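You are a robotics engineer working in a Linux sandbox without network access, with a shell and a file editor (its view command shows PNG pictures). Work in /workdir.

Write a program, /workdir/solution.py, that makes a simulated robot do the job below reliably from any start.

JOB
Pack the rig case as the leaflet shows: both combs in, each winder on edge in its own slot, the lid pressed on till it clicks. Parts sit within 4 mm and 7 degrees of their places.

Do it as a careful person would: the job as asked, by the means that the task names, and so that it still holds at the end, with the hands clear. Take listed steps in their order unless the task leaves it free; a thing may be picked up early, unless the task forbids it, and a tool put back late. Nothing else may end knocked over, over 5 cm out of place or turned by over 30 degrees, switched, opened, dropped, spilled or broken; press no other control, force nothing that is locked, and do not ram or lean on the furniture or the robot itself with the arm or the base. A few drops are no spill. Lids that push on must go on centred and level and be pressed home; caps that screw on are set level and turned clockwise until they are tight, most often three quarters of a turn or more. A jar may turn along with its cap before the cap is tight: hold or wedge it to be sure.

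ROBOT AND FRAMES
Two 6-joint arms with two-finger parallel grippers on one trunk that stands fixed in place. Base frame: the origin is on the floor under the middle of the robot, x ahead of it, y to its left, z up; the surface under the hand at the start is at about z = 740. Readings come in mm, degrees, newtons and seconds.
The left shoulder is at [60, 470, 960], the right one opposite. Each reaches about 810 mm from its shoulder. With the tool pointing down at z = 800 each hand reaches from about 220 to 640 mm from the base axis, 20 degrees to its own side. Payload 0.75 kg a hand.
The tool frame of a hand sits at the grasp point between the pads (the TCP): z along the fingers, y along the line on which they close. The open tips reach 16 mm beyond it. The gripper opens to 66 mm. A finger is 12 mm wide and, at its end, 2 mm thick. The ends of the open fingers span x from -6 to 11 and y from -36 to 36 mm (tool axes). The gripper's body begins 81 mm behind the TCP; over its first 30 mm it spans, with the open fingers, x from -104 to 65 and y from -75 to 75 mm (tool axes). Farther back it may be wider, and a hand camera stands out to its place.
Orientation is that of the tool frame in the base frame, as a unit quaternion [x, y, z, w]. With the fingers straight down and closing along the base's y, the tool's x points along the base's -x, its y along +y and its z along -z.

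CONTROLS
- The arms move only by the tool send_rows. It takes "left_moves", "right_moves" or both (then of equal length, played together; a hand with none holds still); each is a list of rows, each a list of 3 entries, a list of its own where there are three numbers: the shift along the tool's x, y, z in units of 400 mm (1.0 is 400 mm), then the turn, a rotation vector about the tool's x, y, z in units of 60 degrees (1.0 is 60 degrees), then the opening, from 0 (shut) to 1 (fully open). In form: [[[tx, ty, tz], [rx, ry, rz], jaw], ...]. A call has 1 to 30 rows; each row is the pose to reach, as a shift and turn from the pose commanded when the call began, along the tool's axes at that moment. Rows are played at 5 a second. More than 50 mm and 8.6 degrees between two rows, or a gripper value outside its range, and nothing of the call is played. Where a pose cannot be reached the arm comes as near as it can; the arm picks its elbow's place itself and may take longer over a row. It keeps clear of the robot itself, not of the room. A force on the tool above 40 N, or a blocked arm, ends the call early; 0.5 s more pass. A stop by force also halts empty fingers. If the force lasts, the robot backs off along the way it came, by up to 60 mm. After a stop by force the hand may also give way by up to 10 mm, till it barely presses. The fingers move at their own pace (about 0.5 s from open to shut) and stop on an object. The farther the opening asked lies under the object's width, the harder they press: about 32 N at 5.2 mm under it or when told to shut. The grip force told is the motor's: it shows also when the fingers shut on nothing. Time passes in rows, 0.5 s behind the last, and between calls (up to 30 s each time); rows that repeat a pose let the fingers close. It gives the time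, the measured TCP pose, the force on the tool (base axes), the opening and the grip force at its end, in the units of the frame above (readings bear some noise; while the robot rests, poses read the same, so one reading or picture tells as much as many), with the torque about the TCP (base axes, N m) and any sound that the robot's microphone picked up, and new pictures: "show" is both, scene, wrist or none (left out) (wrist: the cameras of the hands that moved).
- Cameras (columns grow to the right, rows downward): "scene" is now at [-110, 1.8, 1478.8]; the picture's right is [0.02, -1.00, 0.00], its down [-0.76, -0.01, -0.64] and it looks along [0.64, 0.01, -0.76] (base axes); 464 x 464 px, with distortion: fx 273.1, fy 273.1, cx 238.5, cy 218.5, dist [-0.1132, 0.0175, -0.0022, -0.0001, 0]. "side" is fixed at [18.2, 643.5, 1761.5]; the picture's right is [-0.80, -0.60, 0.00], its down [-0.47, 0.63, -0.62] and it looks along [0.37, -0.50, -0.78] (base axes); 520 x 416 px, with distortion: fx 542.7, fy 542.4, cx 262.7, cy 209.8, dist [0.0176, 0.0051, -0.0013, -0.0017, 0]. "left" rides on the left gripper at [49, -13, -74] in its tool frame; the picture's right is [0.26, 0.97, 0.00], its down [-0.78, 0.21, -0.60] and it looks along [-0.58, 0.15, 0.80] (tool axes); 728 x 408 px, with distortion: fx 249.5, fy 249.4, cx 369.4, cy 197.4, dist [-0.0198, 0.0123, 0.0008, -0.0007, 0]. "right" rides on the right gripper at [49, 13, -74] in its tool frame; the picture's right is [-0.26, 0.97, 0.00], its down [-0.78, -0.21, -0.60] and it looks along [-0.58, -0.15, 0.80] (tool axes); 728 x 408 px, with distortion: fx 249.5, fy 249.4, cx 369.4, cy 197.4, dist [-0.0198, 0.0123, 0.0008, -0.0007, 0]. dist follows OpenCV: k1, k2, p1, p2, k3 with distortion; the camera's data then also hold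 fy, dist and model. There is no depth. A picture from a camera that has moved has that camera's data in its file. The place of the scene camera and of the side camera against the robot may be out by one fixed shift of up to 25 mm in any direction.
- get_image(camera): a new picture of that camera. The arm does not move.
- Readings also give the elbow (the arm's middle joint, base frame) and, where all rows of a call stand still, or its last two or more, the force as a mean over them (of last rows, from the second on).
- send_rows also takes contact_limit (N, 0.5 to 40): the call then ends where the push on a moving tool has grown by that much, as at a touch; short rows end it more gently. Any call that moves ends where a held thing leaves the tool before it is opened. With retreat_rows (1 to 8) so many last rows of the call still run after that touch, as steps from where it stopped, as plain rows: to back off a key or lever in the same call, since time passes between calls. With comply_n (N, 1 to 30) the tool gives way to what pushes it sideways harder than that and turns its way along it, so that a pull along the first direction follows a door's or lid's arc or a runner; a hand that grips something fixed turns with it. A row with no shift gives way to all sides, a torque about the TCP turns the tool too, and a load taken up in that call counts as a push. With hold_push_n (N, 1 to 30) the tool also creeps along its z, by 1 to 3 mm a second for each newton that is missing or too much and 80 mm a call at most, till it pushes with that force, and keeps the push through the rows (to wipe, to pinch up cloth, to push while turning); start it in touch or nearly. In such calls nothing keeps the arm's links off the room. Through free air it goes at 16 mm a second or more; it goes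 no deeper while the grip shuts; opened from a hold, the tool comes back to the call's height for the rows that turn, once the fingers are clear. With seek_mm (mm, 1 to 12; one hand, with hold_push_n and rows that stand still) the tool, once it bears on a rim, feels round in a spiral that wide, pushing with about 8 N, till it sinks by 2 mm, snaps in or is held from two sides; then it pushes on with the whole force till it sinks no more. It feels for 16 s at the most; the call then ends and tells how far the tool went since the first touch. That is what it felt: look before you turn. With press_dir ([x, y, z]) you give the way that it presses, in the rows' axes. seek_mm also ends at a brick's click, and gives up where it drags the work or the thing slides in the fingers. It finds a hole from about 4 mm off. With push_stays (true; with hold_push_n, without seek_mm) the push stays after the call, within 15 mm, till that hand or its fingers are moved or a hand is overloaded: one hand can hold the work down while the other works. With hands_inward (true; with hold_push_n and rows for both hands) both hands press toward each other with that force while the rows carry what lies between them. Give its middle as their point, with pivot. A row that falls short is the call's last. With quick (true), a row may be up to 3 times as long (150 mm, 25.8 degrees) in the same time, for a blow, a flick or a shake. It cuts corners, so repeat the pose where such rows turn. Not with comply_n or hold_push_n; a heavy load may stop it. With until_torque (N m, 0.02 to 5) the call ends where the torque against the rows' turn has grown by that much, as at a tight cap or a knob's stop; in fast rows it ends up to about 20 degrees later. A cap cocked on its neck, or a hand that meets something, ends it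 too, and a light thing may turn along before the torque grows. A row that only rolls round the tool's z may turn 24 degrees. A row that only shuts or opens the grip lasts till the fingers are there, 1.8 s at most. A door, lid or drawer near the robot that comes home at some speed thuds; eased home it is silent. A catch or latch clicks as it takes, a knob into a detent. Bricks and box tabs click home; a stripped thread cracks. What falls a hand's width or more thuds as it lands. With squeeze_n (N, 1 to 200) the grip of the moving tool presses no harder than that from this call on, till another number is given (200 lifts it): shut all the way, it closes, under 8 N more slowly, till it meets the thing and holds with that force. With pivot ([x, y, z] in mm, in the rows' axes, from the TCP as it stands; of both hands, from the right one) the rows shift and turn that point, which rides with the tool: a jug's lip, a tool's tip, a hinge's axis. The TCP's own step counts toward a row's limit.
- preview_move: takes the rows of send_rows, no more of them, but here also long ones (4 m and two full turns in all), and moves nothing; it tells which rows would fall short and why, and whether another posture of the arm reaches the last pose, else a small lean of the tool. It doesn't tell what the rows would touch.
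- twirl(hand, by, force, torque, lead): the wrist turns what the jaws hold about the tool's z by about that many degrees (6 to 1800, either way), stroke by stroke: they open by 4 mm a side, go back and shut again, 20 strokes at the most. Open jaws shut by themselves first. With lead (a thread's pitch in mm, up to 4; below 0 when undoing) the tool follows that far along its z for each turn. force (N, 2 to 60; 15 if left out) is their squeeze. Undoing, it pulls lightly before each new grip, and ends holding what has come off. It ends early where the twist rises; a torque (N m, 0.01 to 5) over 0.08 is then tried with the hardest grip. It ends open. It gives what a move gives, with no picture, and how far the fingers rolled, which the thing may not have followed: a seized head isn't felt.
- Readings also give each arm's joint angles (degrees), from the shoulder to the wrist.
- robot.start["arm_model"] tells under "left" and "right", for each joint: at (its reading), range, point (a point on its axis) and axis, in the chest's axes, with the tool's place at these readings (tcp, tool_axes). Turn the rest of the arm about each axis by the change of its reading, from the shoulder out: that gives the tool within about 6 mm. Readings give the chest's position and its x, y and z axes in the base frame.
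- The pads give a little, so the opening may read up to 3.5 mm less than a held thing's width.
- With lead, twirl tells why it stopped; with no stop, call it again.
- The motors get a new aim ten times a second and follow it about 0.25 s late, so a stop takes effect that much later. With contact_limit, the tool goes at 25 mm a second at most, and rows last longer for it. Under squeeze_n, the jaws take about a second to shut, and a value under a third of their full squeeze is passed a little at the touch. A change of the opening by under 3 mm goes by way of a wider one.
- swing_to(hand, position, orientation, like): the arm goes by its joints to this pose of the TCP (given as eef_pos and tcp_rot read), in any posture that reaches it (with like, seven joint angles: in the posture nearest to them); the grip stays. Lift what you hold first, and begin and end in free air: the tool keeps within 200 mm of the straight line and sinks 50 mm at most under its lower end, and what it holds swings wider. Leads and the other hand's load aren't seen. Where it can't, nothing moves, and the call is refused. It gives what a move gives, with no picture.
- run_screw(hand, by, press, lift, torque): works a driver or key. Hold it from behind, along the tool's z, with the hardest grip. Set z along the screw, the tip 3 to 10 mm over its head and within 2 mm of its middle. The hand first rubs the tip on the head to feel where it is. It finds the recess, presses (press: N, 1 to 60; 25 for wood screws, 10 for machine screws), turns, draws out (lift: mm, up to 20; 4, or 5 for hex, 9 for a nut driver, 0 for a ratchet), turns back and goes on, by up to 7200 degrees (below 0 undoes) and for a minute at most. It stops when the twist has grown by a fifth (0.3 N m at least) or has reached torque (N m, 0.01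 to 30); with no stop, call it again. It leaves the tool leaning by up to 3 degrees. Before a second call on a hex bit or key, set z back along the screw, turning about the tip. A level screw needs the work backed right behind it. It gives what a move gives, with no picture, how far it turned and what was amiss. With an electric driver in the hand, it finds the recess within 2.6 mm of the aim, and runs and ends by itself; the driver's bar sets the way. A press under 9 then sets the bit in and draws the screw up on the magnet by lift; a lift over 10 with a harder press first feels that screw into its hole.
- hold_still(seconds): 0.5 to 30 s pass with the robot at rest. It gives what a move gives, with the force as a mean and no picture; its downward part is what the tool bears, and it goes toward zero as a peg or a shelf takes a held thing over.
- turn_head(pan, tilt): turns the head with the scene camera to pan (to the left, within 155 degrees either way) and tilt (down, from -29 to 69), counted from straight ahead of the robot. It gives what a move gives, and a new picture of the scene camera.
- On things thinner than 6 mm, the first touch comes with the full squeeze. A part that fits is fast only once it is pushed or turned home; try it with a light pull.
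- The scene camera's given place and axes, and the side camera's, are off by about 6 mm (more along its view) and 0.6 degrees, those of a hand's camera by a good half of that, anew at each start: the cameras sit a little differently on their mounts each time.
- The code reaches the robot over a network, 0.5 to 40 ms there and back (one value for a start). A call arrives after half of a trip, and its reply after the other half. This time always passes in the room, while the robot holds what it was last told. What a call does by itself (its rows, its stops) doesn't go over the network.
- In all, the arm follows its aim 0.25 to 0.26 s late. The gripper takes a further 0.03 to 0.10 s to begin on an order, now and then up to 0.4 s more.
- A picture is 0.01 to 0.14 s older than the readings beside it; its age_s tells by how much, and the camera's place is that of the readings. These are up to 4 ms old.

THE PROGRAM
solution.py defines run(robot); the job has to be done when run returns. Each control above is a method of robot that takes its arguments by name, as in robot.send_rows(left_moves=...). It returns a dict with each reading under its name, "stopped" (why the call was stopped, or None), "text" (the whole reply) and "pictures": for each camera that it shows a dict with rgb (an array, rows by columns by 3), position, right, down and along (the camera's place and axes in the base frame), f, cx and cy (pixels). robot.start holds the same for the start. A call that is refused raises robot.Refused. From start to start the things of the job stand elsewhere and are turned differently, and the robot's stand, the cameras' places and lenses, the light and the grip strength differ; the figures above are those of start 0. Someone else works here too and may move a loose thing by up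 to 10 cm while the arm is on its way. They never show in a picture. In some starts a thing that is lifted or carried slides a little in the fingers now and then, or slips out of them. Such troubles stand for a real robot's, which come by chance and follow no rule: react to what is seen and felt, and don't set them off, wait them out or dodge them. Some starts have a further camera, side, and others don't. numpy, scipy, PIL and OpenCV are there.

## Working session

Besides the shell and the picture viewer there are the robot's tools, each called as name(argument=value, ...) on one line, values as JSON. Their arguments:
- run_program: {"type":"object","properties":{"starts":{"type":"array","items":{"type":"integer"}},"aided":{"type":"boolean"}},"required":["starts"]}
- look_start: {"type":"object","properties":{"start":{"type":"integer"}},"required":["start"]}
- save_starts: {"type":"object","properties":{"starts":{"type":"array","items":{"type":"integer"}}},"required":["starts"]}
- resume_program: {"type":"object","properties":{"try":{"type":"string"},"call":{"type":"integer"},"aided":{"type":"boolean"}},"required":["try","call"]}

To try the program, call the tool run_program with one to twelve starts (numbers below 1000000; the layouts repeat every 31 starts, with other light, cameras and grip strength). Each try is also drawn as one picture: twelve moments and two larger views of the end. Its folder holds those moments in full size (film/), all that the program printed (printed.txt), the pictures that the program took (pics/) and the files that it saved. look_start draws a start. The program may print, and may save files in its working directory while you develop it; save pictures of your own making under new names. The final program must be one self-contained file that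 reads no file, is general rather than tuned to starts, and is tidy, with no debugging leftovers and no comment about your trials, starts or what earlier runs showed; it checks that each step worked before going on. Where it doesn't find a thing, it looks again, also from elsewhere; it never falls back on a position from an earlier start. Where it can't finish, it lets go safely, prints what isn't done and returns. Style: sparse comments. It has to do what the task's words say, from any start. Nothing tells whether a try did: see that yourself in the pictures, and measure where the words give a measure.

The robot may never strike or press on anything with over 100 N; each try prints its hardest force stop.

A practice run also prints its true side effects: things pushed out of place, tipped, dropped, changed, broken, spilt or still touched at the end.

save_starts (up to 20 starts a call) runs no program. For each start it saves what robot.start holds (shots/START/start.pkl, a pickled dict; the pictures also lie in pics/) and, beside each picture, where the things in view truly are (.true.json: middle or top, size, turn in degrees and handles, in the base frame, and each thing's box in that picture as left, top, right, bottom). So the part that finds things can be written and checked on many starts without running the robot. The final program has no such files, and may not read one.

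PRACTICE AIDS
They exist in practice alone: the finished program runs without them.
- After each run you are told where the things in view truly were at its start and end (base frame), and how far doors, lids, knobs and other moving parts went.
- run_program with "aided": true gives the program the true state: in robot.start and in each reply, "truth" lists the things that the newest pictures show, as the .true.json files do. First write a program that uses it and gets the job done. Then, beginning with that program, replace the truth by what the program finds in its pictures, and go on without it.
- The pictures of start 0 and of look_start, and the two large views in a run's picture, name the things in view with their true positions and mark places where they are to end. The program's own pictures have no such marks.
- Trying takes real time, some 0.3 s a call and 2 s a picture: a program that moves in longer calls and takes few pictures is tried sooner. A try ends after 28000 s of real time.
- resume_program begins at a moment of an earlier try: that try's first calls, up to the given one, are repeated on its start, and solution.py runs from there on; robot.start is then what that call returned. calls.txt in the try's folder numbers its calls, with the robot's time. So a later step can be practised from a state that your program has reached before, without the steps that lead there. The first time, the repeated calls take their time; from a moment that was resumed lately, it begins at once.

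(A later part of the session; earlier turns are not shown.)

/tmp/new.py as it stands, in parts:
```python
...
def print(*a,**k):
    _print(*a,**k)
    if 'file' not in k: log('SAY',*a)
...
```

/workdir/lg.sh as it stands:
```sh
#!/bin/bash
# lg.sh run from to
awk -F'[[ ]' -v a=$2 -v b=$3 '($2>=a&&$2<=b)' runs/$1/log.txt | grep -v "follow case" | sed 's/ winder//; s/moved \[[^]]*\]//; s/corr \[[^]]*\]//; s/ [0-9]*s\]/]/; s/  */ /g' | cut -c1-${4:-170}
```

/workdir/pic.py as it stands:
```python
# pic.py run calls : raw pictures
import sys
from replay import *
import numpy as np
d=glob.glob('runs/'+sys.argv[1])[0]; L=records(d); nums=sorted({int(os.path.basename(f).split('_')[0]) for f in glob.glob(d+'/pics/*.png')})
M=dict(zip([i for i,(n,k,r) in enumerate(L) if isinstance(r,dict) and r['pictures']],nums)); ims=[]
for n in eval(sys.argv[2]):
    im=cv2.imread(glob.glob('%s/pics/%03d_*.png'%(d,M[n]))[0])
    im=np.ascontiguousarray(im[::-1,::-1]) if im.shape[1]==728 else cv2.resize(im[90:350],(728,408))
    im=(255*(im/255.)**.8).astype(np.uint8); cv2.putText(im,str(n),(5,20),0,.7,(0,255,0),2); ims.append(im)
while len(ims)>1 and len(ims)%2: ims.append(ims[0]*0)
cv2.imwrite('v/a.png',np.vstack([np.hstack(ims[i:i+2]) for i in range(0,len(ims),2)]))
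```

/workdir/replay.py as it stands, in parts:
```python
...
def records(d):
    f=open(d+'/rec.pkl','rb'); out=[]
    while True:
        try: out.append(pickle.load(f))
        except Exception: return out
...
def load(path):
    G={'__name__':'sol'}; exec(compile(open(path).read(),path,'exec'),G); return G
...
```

```bash
cd /workdir && ./lg.sh 041_start37202 415 530 150 | grep -v "move \|look "
```

```text
[415] EXTRA stops so far 1, the hardest at 40 N
[415] p 0.3 f 4.1 w 0 off [-1. -0.8 0.5 0.7 0.1 -0.1]
[416] EXTRA stops so far 1, the hardest at 40 N
[417] EXTRA stops so far 1, the hardest at 40 N
[418] EXTRA stops so far 1, the hardest at 40 N
[418] follow short green True 48 0.98 
[418] released off [-1. -1. 0.7 0.8 -0.2 0.2]
[418] PLAN short blue at [163.6 351.2 -1.6] left pass cost 64.87 face 3 pad [0. 0. 3.8] pitch 40.0 skew [4.7 -2.1 -48. ] goal [-117.4 154.9 85. ] lean
[419] EXTRA stops so far 1, the hardest at 40 N
[420] EXTRA stops so far 1, the hardest at 40 N
[421] EXTRA stops so far 1, the hardest at 40 N
[422] EXTRA stops so far 1, the hardest at 40 N
[422] follow short blue True 75 0.6 
[422] PLAN short blue at [164.1 351.2 -1.1] left aside cost 25.49 face 0 pad [-12. 0. 8.] pitch 16.0 skew [-20. -0. -0.] goal [-145. 210. 15.] lean 0.
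[423] EXTRA stops so far 1, the hardest at 40 N
[424] EXTRA stops so far 1, the hardest at 40 N
[425] EXTRA stops so far 1, the hardest at 40 N
[425] follow short blue True 85 0.61 
[425] PLAN short blue at [163.8 351.5 -0.9] left pass cost 65.08 face 3 pad [0. 0. 3.8] pitch 40.0 skew [4.7 -2.1 -48. ] goal [-117.4 154.9 85. ] lean
[426] EXTRA stops so far 1, the hardest at 40 N
[427] EXTRA stops so far 1, the hardest at 40 N
[428] EXTRA stops so far 1, the hardest at 40 N
[428] follow short blue True 74 0.59 
[428] PLAN short blue at [164.3 351.2 -0.5] left pass cost 35.35 face 3 pad [12. -0. 3.6] pitch 32.0 skew [-0. 0. -40.] goal [-117.4 154.9 85. ] lean 
[429] EXTRA stops so far 1, the hardest at 40 N
[430] EXTRA stops so far 1, the hardest at 40 N
[430] follow short blue True 72 0.76 
[430] SAY short blue: does not lie still
[431] EXTRA stops so far 1, the hardest at 40 N
[432] EXTRA stops so far 1, the hardest at 40 N
[433] EXTRA stops so far 1, the hardest at 40 N
[433] confirm long red 151 0.94
[433] confirm long yellow 92 0.61
[433] confirm short red 48 0.84
[433] confirm short orange 48 0.86
[433] confirm short green 48 0.84
[434] EXTRA stops so far 1, the hardest at 40 N
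[435] EXTRA stops so far 1, the hardest at 40 N
[436] EXTRA stops so far 1, the hardest at 40 N
[436] follow comb False 0 0.0 
[436] confirm long green 103 0.84
[437] EXTRA stops so far 1, the hardest at 40 N
[438] EXTRA stops so far 1, the hardest at 40 N
[439] EXTRA stops so far 1, the hardest at 40 N
[440] EXTRA stops so far 1, the hardest at 40 N
[440] confirm long orange 110 0.83
[440] confirm short yellow 62 0.81
[441] EXTRA stops so far 1, the hardest at 40 N
[442] EXTRA stops so far 1, the hardest at 40 N
[443] EXTRA stops so far 1, the hardest at 40 N
[443] confirm long yellow 136 0.80
[444] EXTRA stops so far 1, the hardest at 40 N
[445] EXTRA stops so far 1, the hardest at 40 N
[446] EXTRA stops so far 1, the hardest at 40 N
[446] confirm long blue 141 0.96
[446] PLAN short blue at [164. 351.3 -0.5] left pass cost 66.94 face 3 pad [0. 0. 3.8] pitch 40.0 skew [4.7 -2.1 -48. ] goal [-117.4 154.9 85. ] lean 
[447] EXTRA stops so far 1, the hardest at 40 N
[448] EXTRA stops so far 1, the hardest at 40 N
[449] EXTRA stops so far 1, the hardest at 40 N
[449] follow short blue True 74 0.59 
[449] PLAN short blue at [164.2 351.1 -0.9] left aside cost 24.23 face 0 pad [-12. 0. 8.] pitch 16.0 skew [-20. -0. -0.] goal [-130. 150. 15.] lean 0.
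[450] EXTRA stops so far 1, the hardest at 40 N
[451] EXTRA stops so far 1, the hardest at 40 N
[452] EXTRA stops so far 1, the hardest at 40 N
[452] follow short blue True 83 0.6 
[452] PLAN short blue at [163.7 351.6 -0.7] left pass cost 66.83 face 3 pad [0. 0. 3.8] pitch 40.0 skew [4.7 -2.1 -48. ] goal [-117.4 154.9 85. ] lean
[453] EXTRA stops so far 1, the hardest at 40 N
[454] EXTRA stops so far 1, the hardest at 40 N
[455] EXTRA stops so far 1, the hardest at 40 N
[455] follow short blue True 73 0.58 
[455] PLAN short blue at [164.3 351.3 -1.1] left aside cost 25.21 face 0 pad [-12. 0. 8.] pitch 16.0 skew [-20. -0. -0.] goal [-130. 150. 15.] lean 0.
[456] EXTRA stops so far 1, the hardest at 40 N
[457] EXTRA stops so far 1, the hardest at 40 N
[458] EXTRA stops so far 1, the hardest at 40 N
[458] follow short blue True 90 0.63 
[458] SAY short blue: does not lie still
[459] EXTRA stops so far 1, the hardest at 40 N
[460] EXTRA stops so far 1, the hardest at 40 N
[461] EXTRA stops so far 1, the hardest at 40 N
[462] EXTRA stops so far 1, the hardest at 40 N
[462] confirm long red 136 0.82
[462] confirm long yellow 90 0.67
[463] EXTRA stops so far 1, the hardest at 40 N
[464] EXTRA stops so far 1, the hardest at 40 N
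[464] confirm long orange 124 0.74
[464] confirm long green 112 0.81
[464] confirm long blue 180 0.96
[464] confirm short red 114 0.83
[464] confirm short orange 149 0.91
[464] confirm short green 101 0.58
[465] EXTRA stops so far 1, the hardest at 40 N
[466] EXTRA stops so far 1, the hardest at 40 N
[467] EXTRA stops so far 1, the hardest at 40 N
[468] EXTRA stops so far 1, the hardest at 40 N
[468] confirm short yellow 34 0.85
[468] confirm short green 42 0.95
[469] EXTRA stops so far 1, the hardest at 40 N
[470] EXTRA stops so far 1, the hardest at 40 N
[471] EXTRA stops so far 1, the hardest at 40 N
[472] EXTRA stops so far 1, the hardest at 40 N
[473] EXTRA stops so far 1, the hardest at 40 N
[473] confirm long yellow 95 0.74
[473] PLAN short blue at [163.8 351.1 -0.9] left pass cost 66.94 face 3 pad [0. 0. 3.8] pitch 40.0 skew [4.7 -2.1 -48. ] goal [-117.4 154.9 85. ] lean
[474] EXTRA stops so far 1, the hardest at 40 N
[475] EXTRA stops so far 1, the hardest at 40 N
[476] EXTRA stops so far 1, the hardest at 40 N
[476] follow short blue True 74 0.6 
[476] PLAN short blue at [164.3 351.1 -0.6] left pass cost 30.11 face 3 pad [0. 0. 3.8] pitch 40.0 skew [0. 0. -32.] goal [-117.4 154.9 85. ] lean 45.
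[477] EXTRA stops so far 1, the hardest at 40 N
[478] EXTRA stops so far 1, the hardest at 40 N
[478] follow short blue True 70 0.76 
[478] PLAN short blue at [164. 351.2 -0.5] left pass cost 67.25 face 3 pad [0. 0. 3.8] pitch 40.0 skew [4.7 -2.1 -48. ] goal [-117.4 154.9 85. ] lean 
[479] EXTRA stops so far 1, the hardest at 40 N
[480] EXTRA stops so far 1, the hardest at 40 N
[480] follow short blue True 74 0.58 
[480] PLAN short blue at [164.3 351. -0.3] left pass cost 37.66 face 3 pad [0. 0. 3.8] pitch 40.0 skew [0. -0. -40.] goal [-117.4 154.9 85. ] lean 45.
[481] EXTRA stops so far 1, the hardest at 40 N
[482] EXTRA stops so far 1, the hardest at 40 N
[482] follow short blue True 69 0.75 
[482] SAY short blue: does not lie still
[483] EXTRA stops so far 1, the hardest at 40 N
[484] EXTRA stops so far 1, the hardest at 40 N
[485] EXTRA stops so far 1, the hardest at 40 N
[485] confirm long red 150 0.93
[485] confirm long yellow 99 0.66
[485] confirm short red 50 0.89
[485] confirm short orange 48 0.86
[485] confirm short green 51 0.89
[486] EXTRA stops so far 1, the hardest at 40 N
[487] EXTRA stops so far 1, the hardest at 40 N
[488] EXTRA stops so far 1, the hardest at 40 N
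[488] confirm long orange 77 0.70
[488] confirm long green 97 0.79
[488] confirm long blue 144 0.87
[488] confirm short yellow 139 0.93
[489] EXTRA stops so far 1, the hardest at 40 N
[490] EXTRA stops so far 1, the hardest at 40 N
[491] EXTRA stops so far 1, the hardest at 40 N
[492] EXTRA stops so far 1, the hardest at 40 N
[492] confirm long orange 105 0.85
[493] EXTRA stops so far 1, the hardest at 40 N
[494] EXTRA stops so far 1, the hardest at 40 N
[495] EXTRA stops so far 1, the hardest at 40 N
[496] EXTRA stops so far 1, the hardest at 40 N
[497] EXTRA stops so far 1, the hardest at 40 N
[498] EXTRA stops so far 1, the hardest at 40 N
[499] EXTRA stops so far 1, the hardest at 40 N
[500] EXTRA stops so far 1, the hardest at 40 N
[500] confirm long yellow 122 0.84
[500] PLAN short blue at [164. 351.5 -0.5] left pass cost 67.4 face 3 pad [0. 0. 3.8] pitch 40.0 skew [4.7 -2.1 -48. ] goal [-117.4 154.9 85. ] lean 4
[501] EXTRA stops so far 1, the hardest at 40 N
[502] EXTRA stops so far 1, the hardest at 40 N
[503] EXTRA stops so far 1, the hardest at 40 N
[503] follow short blue True 71 0.6 
[503] PLAN short blue at [164.3 351.1 -0.6] left pass cost 38.84 face 3 pad [12. -0. 3.6] pitch 32.0 skew [-0. 0. -40.] goal [-117.4 154.9 85. ] lean 
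[504] EXTRA stops so far 1, the hardest at 40 N
[505] EXTRA stops so far 1, the hardest at 40 N
[505] follow short blue True 71 0.76 
[505] PLAN short blue at [163.9 351.2 -0.6] left pass cost 67.43 face 3 pad [0. 0. 3.8] pitch 40.0 skew [4.7 -2.1 -48. ] goal [-117.4 154.9 85. ] lean
[506] EXTRA stops so far 1, the hardest at 40 N
[507] EXTRA stops so far 1, the hardest at 40 N
[507] follow short blue True 74 0.58 
[508] EXTRA stops so far 1, the hardest at 40 N
[508] pickmiss 0 [-0.1 -3.7] jaw 66.0 span 57.5
[509] EXTRA stops so far 1, the hardest at 40 N
[509] pickmiss 1 [0.1 -7.7] jaw 66.0 span 57.5
[510] EXTRA stops so far 1, the hardest at 40 N
[511] EXTRA stops so far 1, the hardest at 40 N
[511] follow short blue True 132 0.95 
[511] pickmiss 2 [-1.1 -6.3] jaw 66.0 span 57.5
[512] EXTRA stops so far 1, the hardest at 40 N
[512] pickmiss 3 [-0.3 -0.4] jaw 66.0 span 57.5
[512] grasp off [-0.1 0.2 -0.4 -0.5 -0. 0.3]
[513] EXTRA stops so far 1, the hardest at 40 N
[513] SAY short blue: the fingers missed it
[514] EXTRA stops so far 1, the hardest at 40 N
[515] EXTRA stops so far 1, the hardest at 40 N
[516] EXTRA stops so far 1, the hardest at 40 N
[517] EXTRA stops so far 1, the hardest at 40 N
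[518] EXTRA stops so far 1, the hardest at 40 N
[519] EXTRA stops so far 1, the hardest at 40 N
[519] identify short blue 0.54
[520] EXTRA stops so far 1, the hardest at 40 N
[521] EXTRA stops so far 1, the hardest at 40 N
[521] identify short blue 0.65
[522] EXTRA stops so far 1, the hardest at 40 N
[523] EXTRA stops so far 1, the hardest at 40 N
[524] EXTRA stops so far 1, the hardest at 40 N
[524] confirm long red 135 0.82
[524] confirm long yellow 99 0.75
[525] EXTRA stops so far 1, the hardest at 40 N
[526] EXTRA stops so far 1, the hardest at 40 N
[526] confirm long orange 142 0.85
[526] confirm long green 104 0.77
[526] confirm long blue 180 0.96
[526] confirm short red 113 0.84
[526] confirm short orange 148 0.90
[526] confirm short green 92 0.64
[527] EXTRA stops so far 1, the hardest at 40 N
[528] EXTRA stops so far 1, the hardest at 40 N
[528] confirm short yellow 82 0.87
[529] EXTRA stops so far 1, the hardest at 40 N
[530] EXTRA stops so far 1, the hardest at 40 N
[530] follow comb False 11 0.48 
[530] confirm short green 97 0.91
[530] PLAN short blue at [178.5 353. 4. ] left aside cost 10.02 face 0 pad [0. 0. 8.] pitch 40.0 skew [-5. 0.3 -8. ] goal [-130. 150. 15.] lean 0.0
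```

```bash
cd /workdir && export OMP_NUM_THREADS=1; sed -i 's/grep -v "follow case"/grep -v "follow case\\|EXTRA stop"/' lg.sh; cat see.py; python3 - <<'E'
from replay import *
import numpy as np
for d,a,b in (('041_start37202',106,112),('041_start37203',400,409)):
    L=records('runs/'+d)
    for n in range(a,b):
        nm,k,r=L[n]
        print(n,nm,len(k.get('right_moves',[])),r['t'],r['right_eef_pos'],r['right_ft_force'],r['right_joint angles'],r['right_elbow'],r['right_grip_width'],r['stopped'] and 'STOP', 'L',r['left_eef_pos'])
    print(L[b-2][2]['text'][:900])
E
python3 pic.py 041_start37202 [103,107,422,425,430,511]
```

```text
# see.py run_dir calls [solution] [mode] : draws fits at those calls
import sys
from replay import *
import numpy as np, dev
d=glob.glob('runs/'+sys.argv[1])[0]; want=eval(sys.argv[2]); sol=sys.argv[3] if len(sys.argv)>3 and sys.argv[3]!='-' else d+'/solution.py'
zoom=len(sys.argv)>4
G=load(sol); V={}; G['Arm'].astray=(lambda *a:False) if sol=='solution.py' else G['Arm'].astray
def hook(kind,v,cell,x):
    if getattr(v,'n',None) in want:
        V.setdefault(v.n,[v,[]])
        e=v.edges([x.body] if kind=='follow' and x.pose is not None else [cell.board,cell.case.body],cell.bodies(x) if kind=='follow' else cell.bodies()[2:],5)
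        V[v.n][1].append((e.points,(255,255,0) if kind=='look' else (0,255,255)))
G['HOOK']=hook
replay(G,d,max(want))
ims=[]
for n in want:
    v,e=V[n]
    im=dev.draw(v,e,2)[300:816,364:1092].copy() if zoom else dev.draw(v,e,1)
    cv2.putText(im,str(n),(5,20),0,.7,(0,255,0),2); ims.append(im)
dev.grid(ims,min(2,len(ims)),'v/a.png')
106 send_rows 4 185.3 [428.8, 133.6, 787.6] [-5.3, -8.1, 3.6] [54.7, 65.1, 0.0, 43.5, 25.4, 34.2, 132.6] [231.9, -227.8, 1031.9] 27.8 None L [472.5, 470.9, 1086.8]
107 send_rows 1 186.0 [428.8, 133.5, 786.8] [-7.9, -10.9, 4.2] [54.7, 65.2, 0.0, 43.5, 25.4, 34.1, 132.6] [232.1, -226.9, 1032.0] 27.8 None L [472.5, 470.9, 1086.8]
108 send_rows 2 187.0 [428.7, 133.0, 781.3] [-8.9, -10.4, 4.4] [54.7, 65.7, 0.0, 43.5, 25.6, 33.7, 132.3] [232.0, -227.2, 1029.1] 27.8 None L [472.5, 470.9, 1086.8]
109 send_rows 1 187.9 [427.6, 133.8, 781.1] [-6.2, -7.4, 5.5] [54.8, 65.7, 0.0, 43.5, 25.3, 33.6, 132.2] [232.1, -226.0, 1029.0] 9.6 None L [472.5, 470.9, 1086.9]
110 send_rows 6 189.4 [425.9, 127.8, 787.5] [0.5, -0.9, 0.7] [54.6, 64.6, 0.0, 43.4, 23.4, 36.9, 132.8] [232.0, -228.0, 1035.0] 9.2 STOP L [472.5, 470.8, 1086.9]
111 send_rows 5 190.9 [423.6, 131.2, 831.1] [8.8, 11.6, -6.2] [55.1, 59.7, 0.0, 45.3, 21.8, 38.1, 135.4] [224.9, -233.0, 1059.8] 8.9 None L [472.6, 470.8, 1087.0]
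t: 189.4
left_eef_pos: [472.5, 470.8, 1086.9]
left_tcp_rot: [0.832, -0.533, 0.128, -0.086]
left_ft_force: [-1.5, 0.1, -0.5]
left_ft_torque: [0.01, 0.03, -0.04]
left_grip_width: 65.9
left_grip_force: 0.1
left_joint angles: [0.0, -1.5, 0.0, 88.5, -0.3, 75.2, 114.7]
left_elbow: [111.8, 469.9, 1260.8]
right_eef_pos: [425.9, 127.8, 787.5]
right_tcp_rot: [0.681, 0.65, 0.283, -0.183]
right_ft_force: [0.5, -0.9, 0.7]
right_ft_torque: [-0.31, 0.31, 0.32]
right_grip_width: 9.2
right_grip_force: 30.3
right_joint angles: [54.6, 64.6, 0.0, 43.4, 23.4, 36.9, 132.8]
right_elbow: [232.0, -228.0, 1035.0]
right joints allow a turn about the tool's z of: [40.0, -300.0]
chest position: [0.0, -0.1, 960.0]
chest axes: [[1.0, 0.0, 0.0], [0.0, 1.0, 0.0], [0.0, 0.0, 1.0]]
head pan, tilt: [0.0, 47.9]
stops so far: 1, the hardest at 40 N
stopped in row 5 (right hand): the force on the tool passed its limit at 40 N
400 send_rows 7 608.1 [477.4, -40.3, 826.6] [-17.8, -17.3, 0.8] [45.7, 65.1, 0.0, 26.0, 0.4, 88.3, -41.2] [267.9, -256.8, 1031.9] 8.8 None L [476.1, 471.2, 1082.5]
401 send_rows 1 608.8 [477.5, -40.1, 826.7] [-17.0, -18.3, 0.2] [45.7, 65.1, 0.0, 25.9, 0.4, 88.4, -41.2] [267.9, -256.8, 1031.9] 8.8 None L [476.1, 471.2, 1082.5]
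402 send_rows 2 609.9 [477.7, -40.1, 825.6] [-6.6, -6.5, 2.3] [45.7, 65.4, 0.0, 25.7, 0.4, 88.4, -41.2] [268.0, -256.9, 1031.1] 8.8 None L [476.0, 471.1, 1082.6]
403 send_rows 2 610.8 [477.8, -39.5, 820.2] [-17.1, -16.3, 0.6] [45.7, 66.1, 0.0, 25.3, 0.4, 88.2, -41.2] [268.1, -256.0, 1027.1] 8.8 None L [475.9, 471.1, 1082.7]
404 send_rows 2 611.8 [480.5, -36.8, 826.6] [-21.7, -22.2, 2.8] [45.7, 66.2, 0.0, 23.9, 0.3, 88.5, -41.2] [268.1, -256.0, 1027.1] 8.8 None L [475.8, 471.0, 1083.0]
405 send_rows 2 612.8 [477.3, -40.1, 811.5] [-8.3, -8.5, -0.6] [45.7, 66.7, 0.0, 25.6, 0.3, 87.6, -41.2] [268.9, -256.0, 1023.8] 8.8 None L [475.8, 471.0, 1083.0]
406 send_rows 2 613.7 [478.5, -38.8, 812.1] [5.5, 5.9, 3.3] [45.7, 66.9, 0.0, 25.2, 0.3, 87.4, -41.2] [268.8, -255.9, 1022.8] 8.8 None L [475.7, 471.0, 1083.1]
407 send_rows 20 617.0 [482.3, -34.5, 825.6] [17.2, 17.2, -2.8] [45.8, 66.4, 0.0, 23.7, 0.1, 87.7, -41.0] [268.0, -256.1, 1025.9] 8.8 STOP L [475.3, 471.0, 1083.5]
408 swing_to 0 617.9 [483.0, -34.0, 831.9] [6.0, 6.8, -4.8] [45.8, 65.8, 0.0, 23.6, 0.1, 87.9, -41.0] [268.0, -256.0, 1029.1] 8.8 None L [475.1, 470.9, 1083.7]
t: 617.0
left_eef_pos: [475.3, 471.0, 1083.5]
left_tcp_rot: [-0.076, 0.986, -0.011, 0.151]
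left_ft_force: [-2.7, 0.2, -3.6]
left_ft_torque: [0.02, -0.27, 0.0]
left_grip_width: 41.0
left_grip_force: 0.1
left_joint angles: [-0.1, -0.7, 0.0, 88.1, 0.0, 75.2, 8.6]
left_elbow: [116.2, 470.0, 1260.9]
right_eef_pos: [482.3, -34.5, 825.6]
right_tcp_rot: [-0.687, 0.727, 0.002, 0.02]
right_ft_force: [17.2, 17.2, -2.8]
right_ft_torque: [-0.12, 0.1, 0.05]
right_grip_width: 8.8
right_grip_force: 33.0
right_joint angles: [45.8, 66.4, 0.0, 23.7, 0.1, 87.7, -41.0]
right_elbow: [268.0, -256.1, 1025.9]
right joints allow a turn about the tool's z of: [210.0, -130.0]
chest position: [-0.1, 0.0, 959.9]
chest axes: [[1.0, 0.0, 0.0], [0.0, 1.0, 0.0], [0.0, 0.0, 1.0]]
head pan, tilt: [0.0, 48.0]
stops so far: 1, the hardest at 40 N
stopped in row 15 (right hand): the force on the tool passed its limit at 40 N 
```

View /workdir/v/a.png

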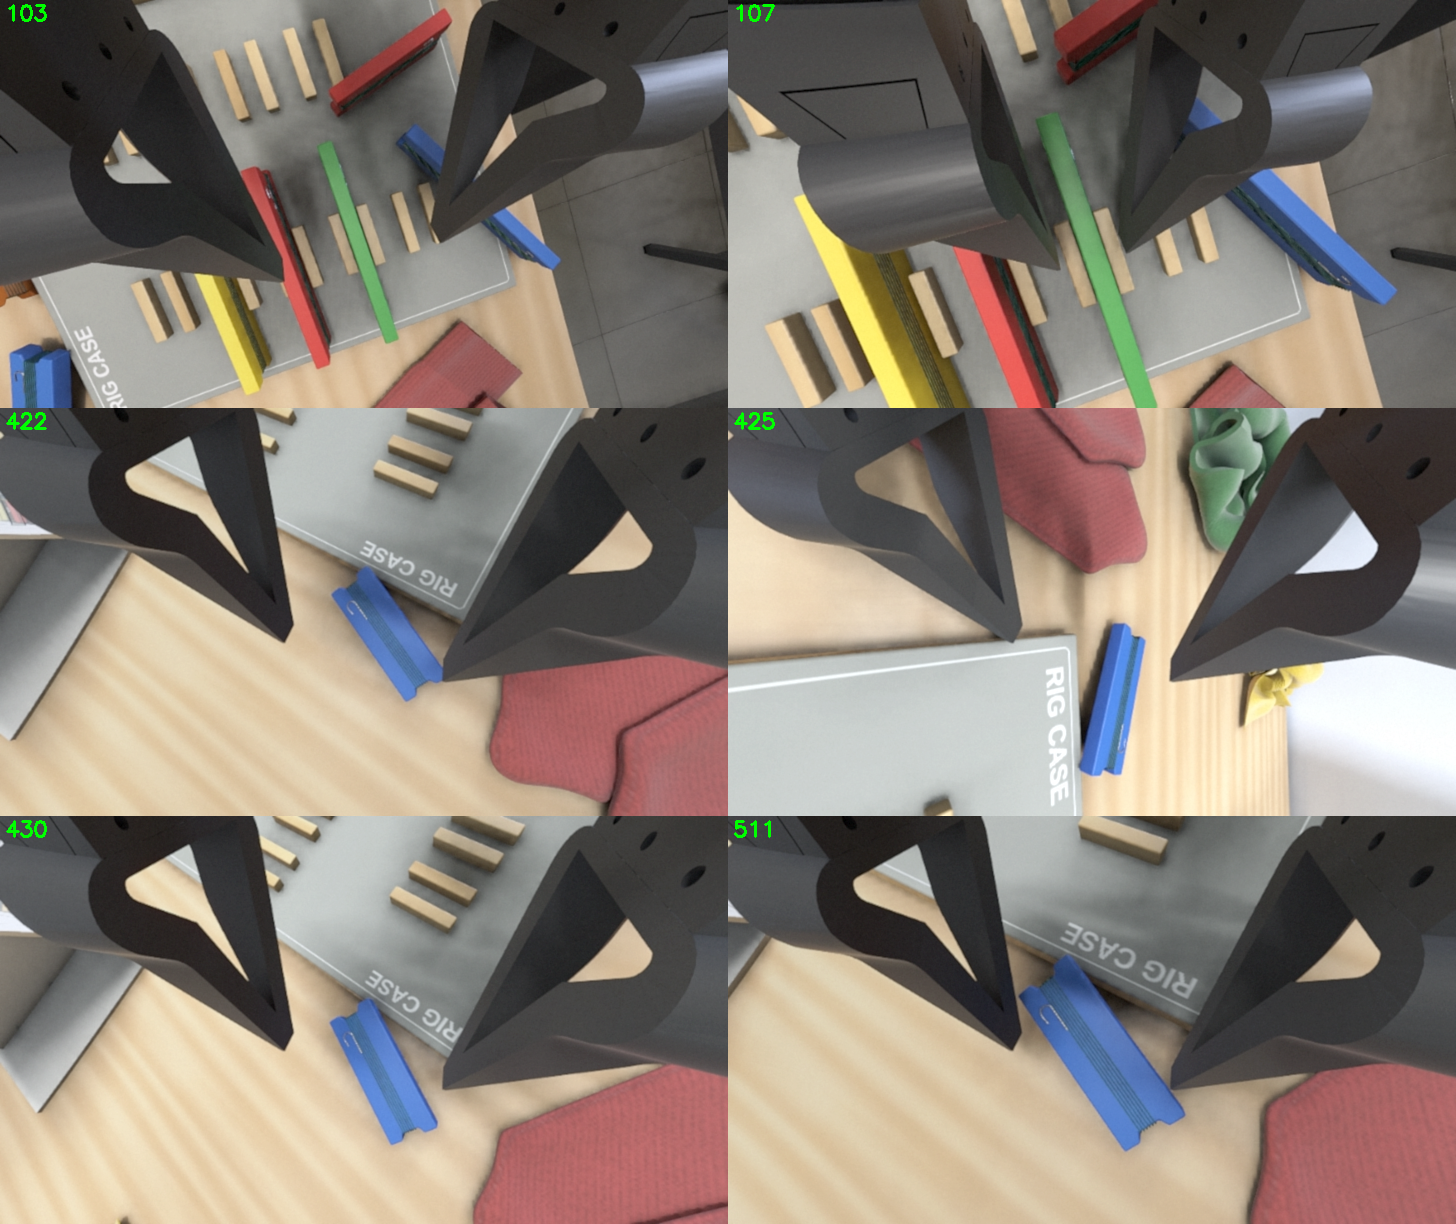

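```bash
cd /workdir; export OMP_NUM_THREADS=1; grep -n "short blue" runs/041_start37202/log.txt | head -8 | cut -c1-160; python3 - <<'E'
import json,glob
for f in glob.glob('shots/2/pics/*scene*.true.json')+glob.glob('shots/2/*scene*.true.json'):
    T=json.load(open(f)); T=T if isinstance(T,list) else T.get('things',T)
    for t in T:
        if 'short blue' in t['name']: print(t)
E
time timeout 500 python3 snap.py 041_start37202 [422,425,428,430,452,478,507,511,521]; sed -n 1,60p src/d_kit.py
```

```text
28:[33 72s]  identify short blue winder 0.85
773:[418 616s] PLAN short blue winder at [163.6 351.2 -1.6] left pass cost 64.87 face 3 pad [0. 0. 3.8] pitch 40.0 skew [4.7 -2.1 -48. ] goal [-117.4 154.9 85. 
779:[422 630s] follow short blue winder True 75 0.6 moved [0.3 0.1 -0.3 -0.2 0.3 -0.2] 
780:[422 630s] PLAN short blue winder at [164.1 351.2 -1.1] left aside cost 25.49 face 0 pad [-12. 0. 8.] pitch 16.0 skew [-20. -0. -0.] goal [-145. 210. 15.] l
785:[425 642s] follow short blue winder True 85 0.61 moved [0.8 -0. 3.2 1. 3.3 -0.2] 
786:[425 642s] PLAN short blue winder at [163.8 351.5 -0.9] left pass cost 65.08 face 3 pad [0. 0. 3.8] pitch 40.0 skew [4.7 -2.1 -48. ] goal [-117.4 154.9 85. 
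791:[428 653s] follow short blue winder True 74 0.59 moved [0.1 -0.2 -0.6 0. 0.2 -0.3] 
792:[428 653s] PLAN short blue winder at [164.3 351.2 -0.5] left pass cost 35.35 face 3 pad [12. -0. 3.6] pitch 32.0 skew [-0. 0. -40.] goal [-117.4 154.9 85. ]
{'name': 'short blue winder', 'centre': [670.0, 196.0, 751.0], 'size': [83.0, 10.0, 30.0], 'yaw': -116.0, 'tilt': 101, 'foot_top_z': [740.0, 763.0], 'box': [112, 221, 137, 227]}
long green winder: stopped in row 5 (right hand): the force on the tool passed its limit at 40 N (the readings are from after the stop); the commanded pose is now the measured one
short blue winder: does not lie still
short blue winder: does not lie still
short blue winder: does not lie still
short blue winder: the fingers missed it


# ---------------------------------------------------------------- the kit

COLOURS = ('red', 'orange', 'yellow', 'green', 'blue')
TABLE_HEIGHT = 740.
TABLE_EDGE = -225.
BOARD_THICKNESS = 12.
BAY = {'long': 45.65, 'short': -68.85}
SLOT_PITCH = 26.
CASE_FLOOR, CASE_FLANGE, CASE_RIM = 4., 18., 24.
COMB_BASE = 3.
PLAY = np.array([1.3, 1.4, .15, .08 * DEG, .08 * DEG, .6 * DEG])
RIMS = {'comb': (20, 12), 'long': (17, 14), 'short': (14,), 'lid': (6,)}
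SHEET = Shape([box((0, 2), (-210, 210), (0, 297), 'paper')], 2.)
SHEET_LEAN = pose(4 * EZ) @ turn(EY, 29)
STRIPES = {'long': (-134, -61), 'short': (-187, -143)}
FIRST_STRIPE, STRIPE_PITCH = 35., 15.4


def board_shape():
    """The board with its racks and stops; its origin lies under the middle of the case."""
    boxes = [box((TABLE_EDGE, 700), (-650, 750), (-40, -BOARD_THICKNESS), 'table'),
             box((-185, 135), (-390, 390), (-.4, 0), 'board'),
             box((-184.9, 134.9), (-389.9, 389.9), (-BOARD_THICKNESS, -.4), 'block')]
    for s in SIDES:
        boxes += [box((-25 + s * 155.3, -25 + s * 154.1), (-385.3, 385.3), (-.1, .02), 'line'),
                  box((-180.3, 130.3), (s * 385.3, s * 384.1), (-.1, .02), 'line'),
                  box((-44.8, 44.8), (s * 116.6, s * 124.5), (0, 7.7), 'block')]
        boxes += [box((s * 73.5, s * 81.4), (y - 19.9, y + 19.9), (0, 7.7), 'block') for y in (-80, 80)]
        boxes += [box((x + 46 * k + s * 6.2, x + 46 * k + s * 13.7), (y - 21.8, y + 21.8), (0, 7.7), 'block')
                  for k in range(5) for x, y in ((-125, 312.5), (-91, 190.2))]
    return Shape(boxes)


def on_board(points, margin=0):
    return (abs(points[..., :2] + [25, 0]) < np.array([160, 390]) + margin).all(-1)


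def case_shape():
    boxes = [box((-70, 70), (-113, 113), (0, CASE_FLOOR), 'mat'), box((-71, 71), (-25, -22), (0, 20), 'case')]
    for s in SIDES:
        boxes += [box((s * 72.3, s * 70), (-115.2, 115.2), (0, CASE_RIM), 'case'),
                  box((-72.3, 72.3), (s * 115.2, s * 113), (0, CASE_RIM), 'case'),
                  box((s * 76.45, s * 71), (-119.5, 119.5), (15, 17.7), 'case'),
                  box((-76.45, 76.45), (s * 119.5, s * 114), (15, 17.7), 'case')]
        boxes += [box((s * 70, s * 64.05), (y + t * 15.5, y + t * 18.5), (1, 15.9), 'rib')
                  for t in SIDES for y in BAY.values()]
    return Shape(boxes)


def winder_shape(half, colour):
    rails = [box((-half, half), (-4.45, 4.45), (s * 15, s * 6.8), colour) for s in SIDES]
    return Shape(rails + [box((3.3 - half, half - 3.3), (-4.45, 4.45), (-6.8, 6.8), colour)], 1.)


def comb_shape():
    ends = [-69.4] + [k * SLOT_PITCH + s * 5.55 for k in range(-2, 3) for s in SIDES] + [69.4]
    teeth = [box(ends[i:i + 2], (-14.85, 14.85), (-5.6, 8.2), 'comb') for i in range(0, 12, 2)]
    slots = [box(ends[i:i + 2], (-14.7, 14.7), (-5.7, -5.55), 'slot') for i in range(1, 11, 2)]
real	1m23.251s
user	1m22.312s
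sys	0m0.365s
```

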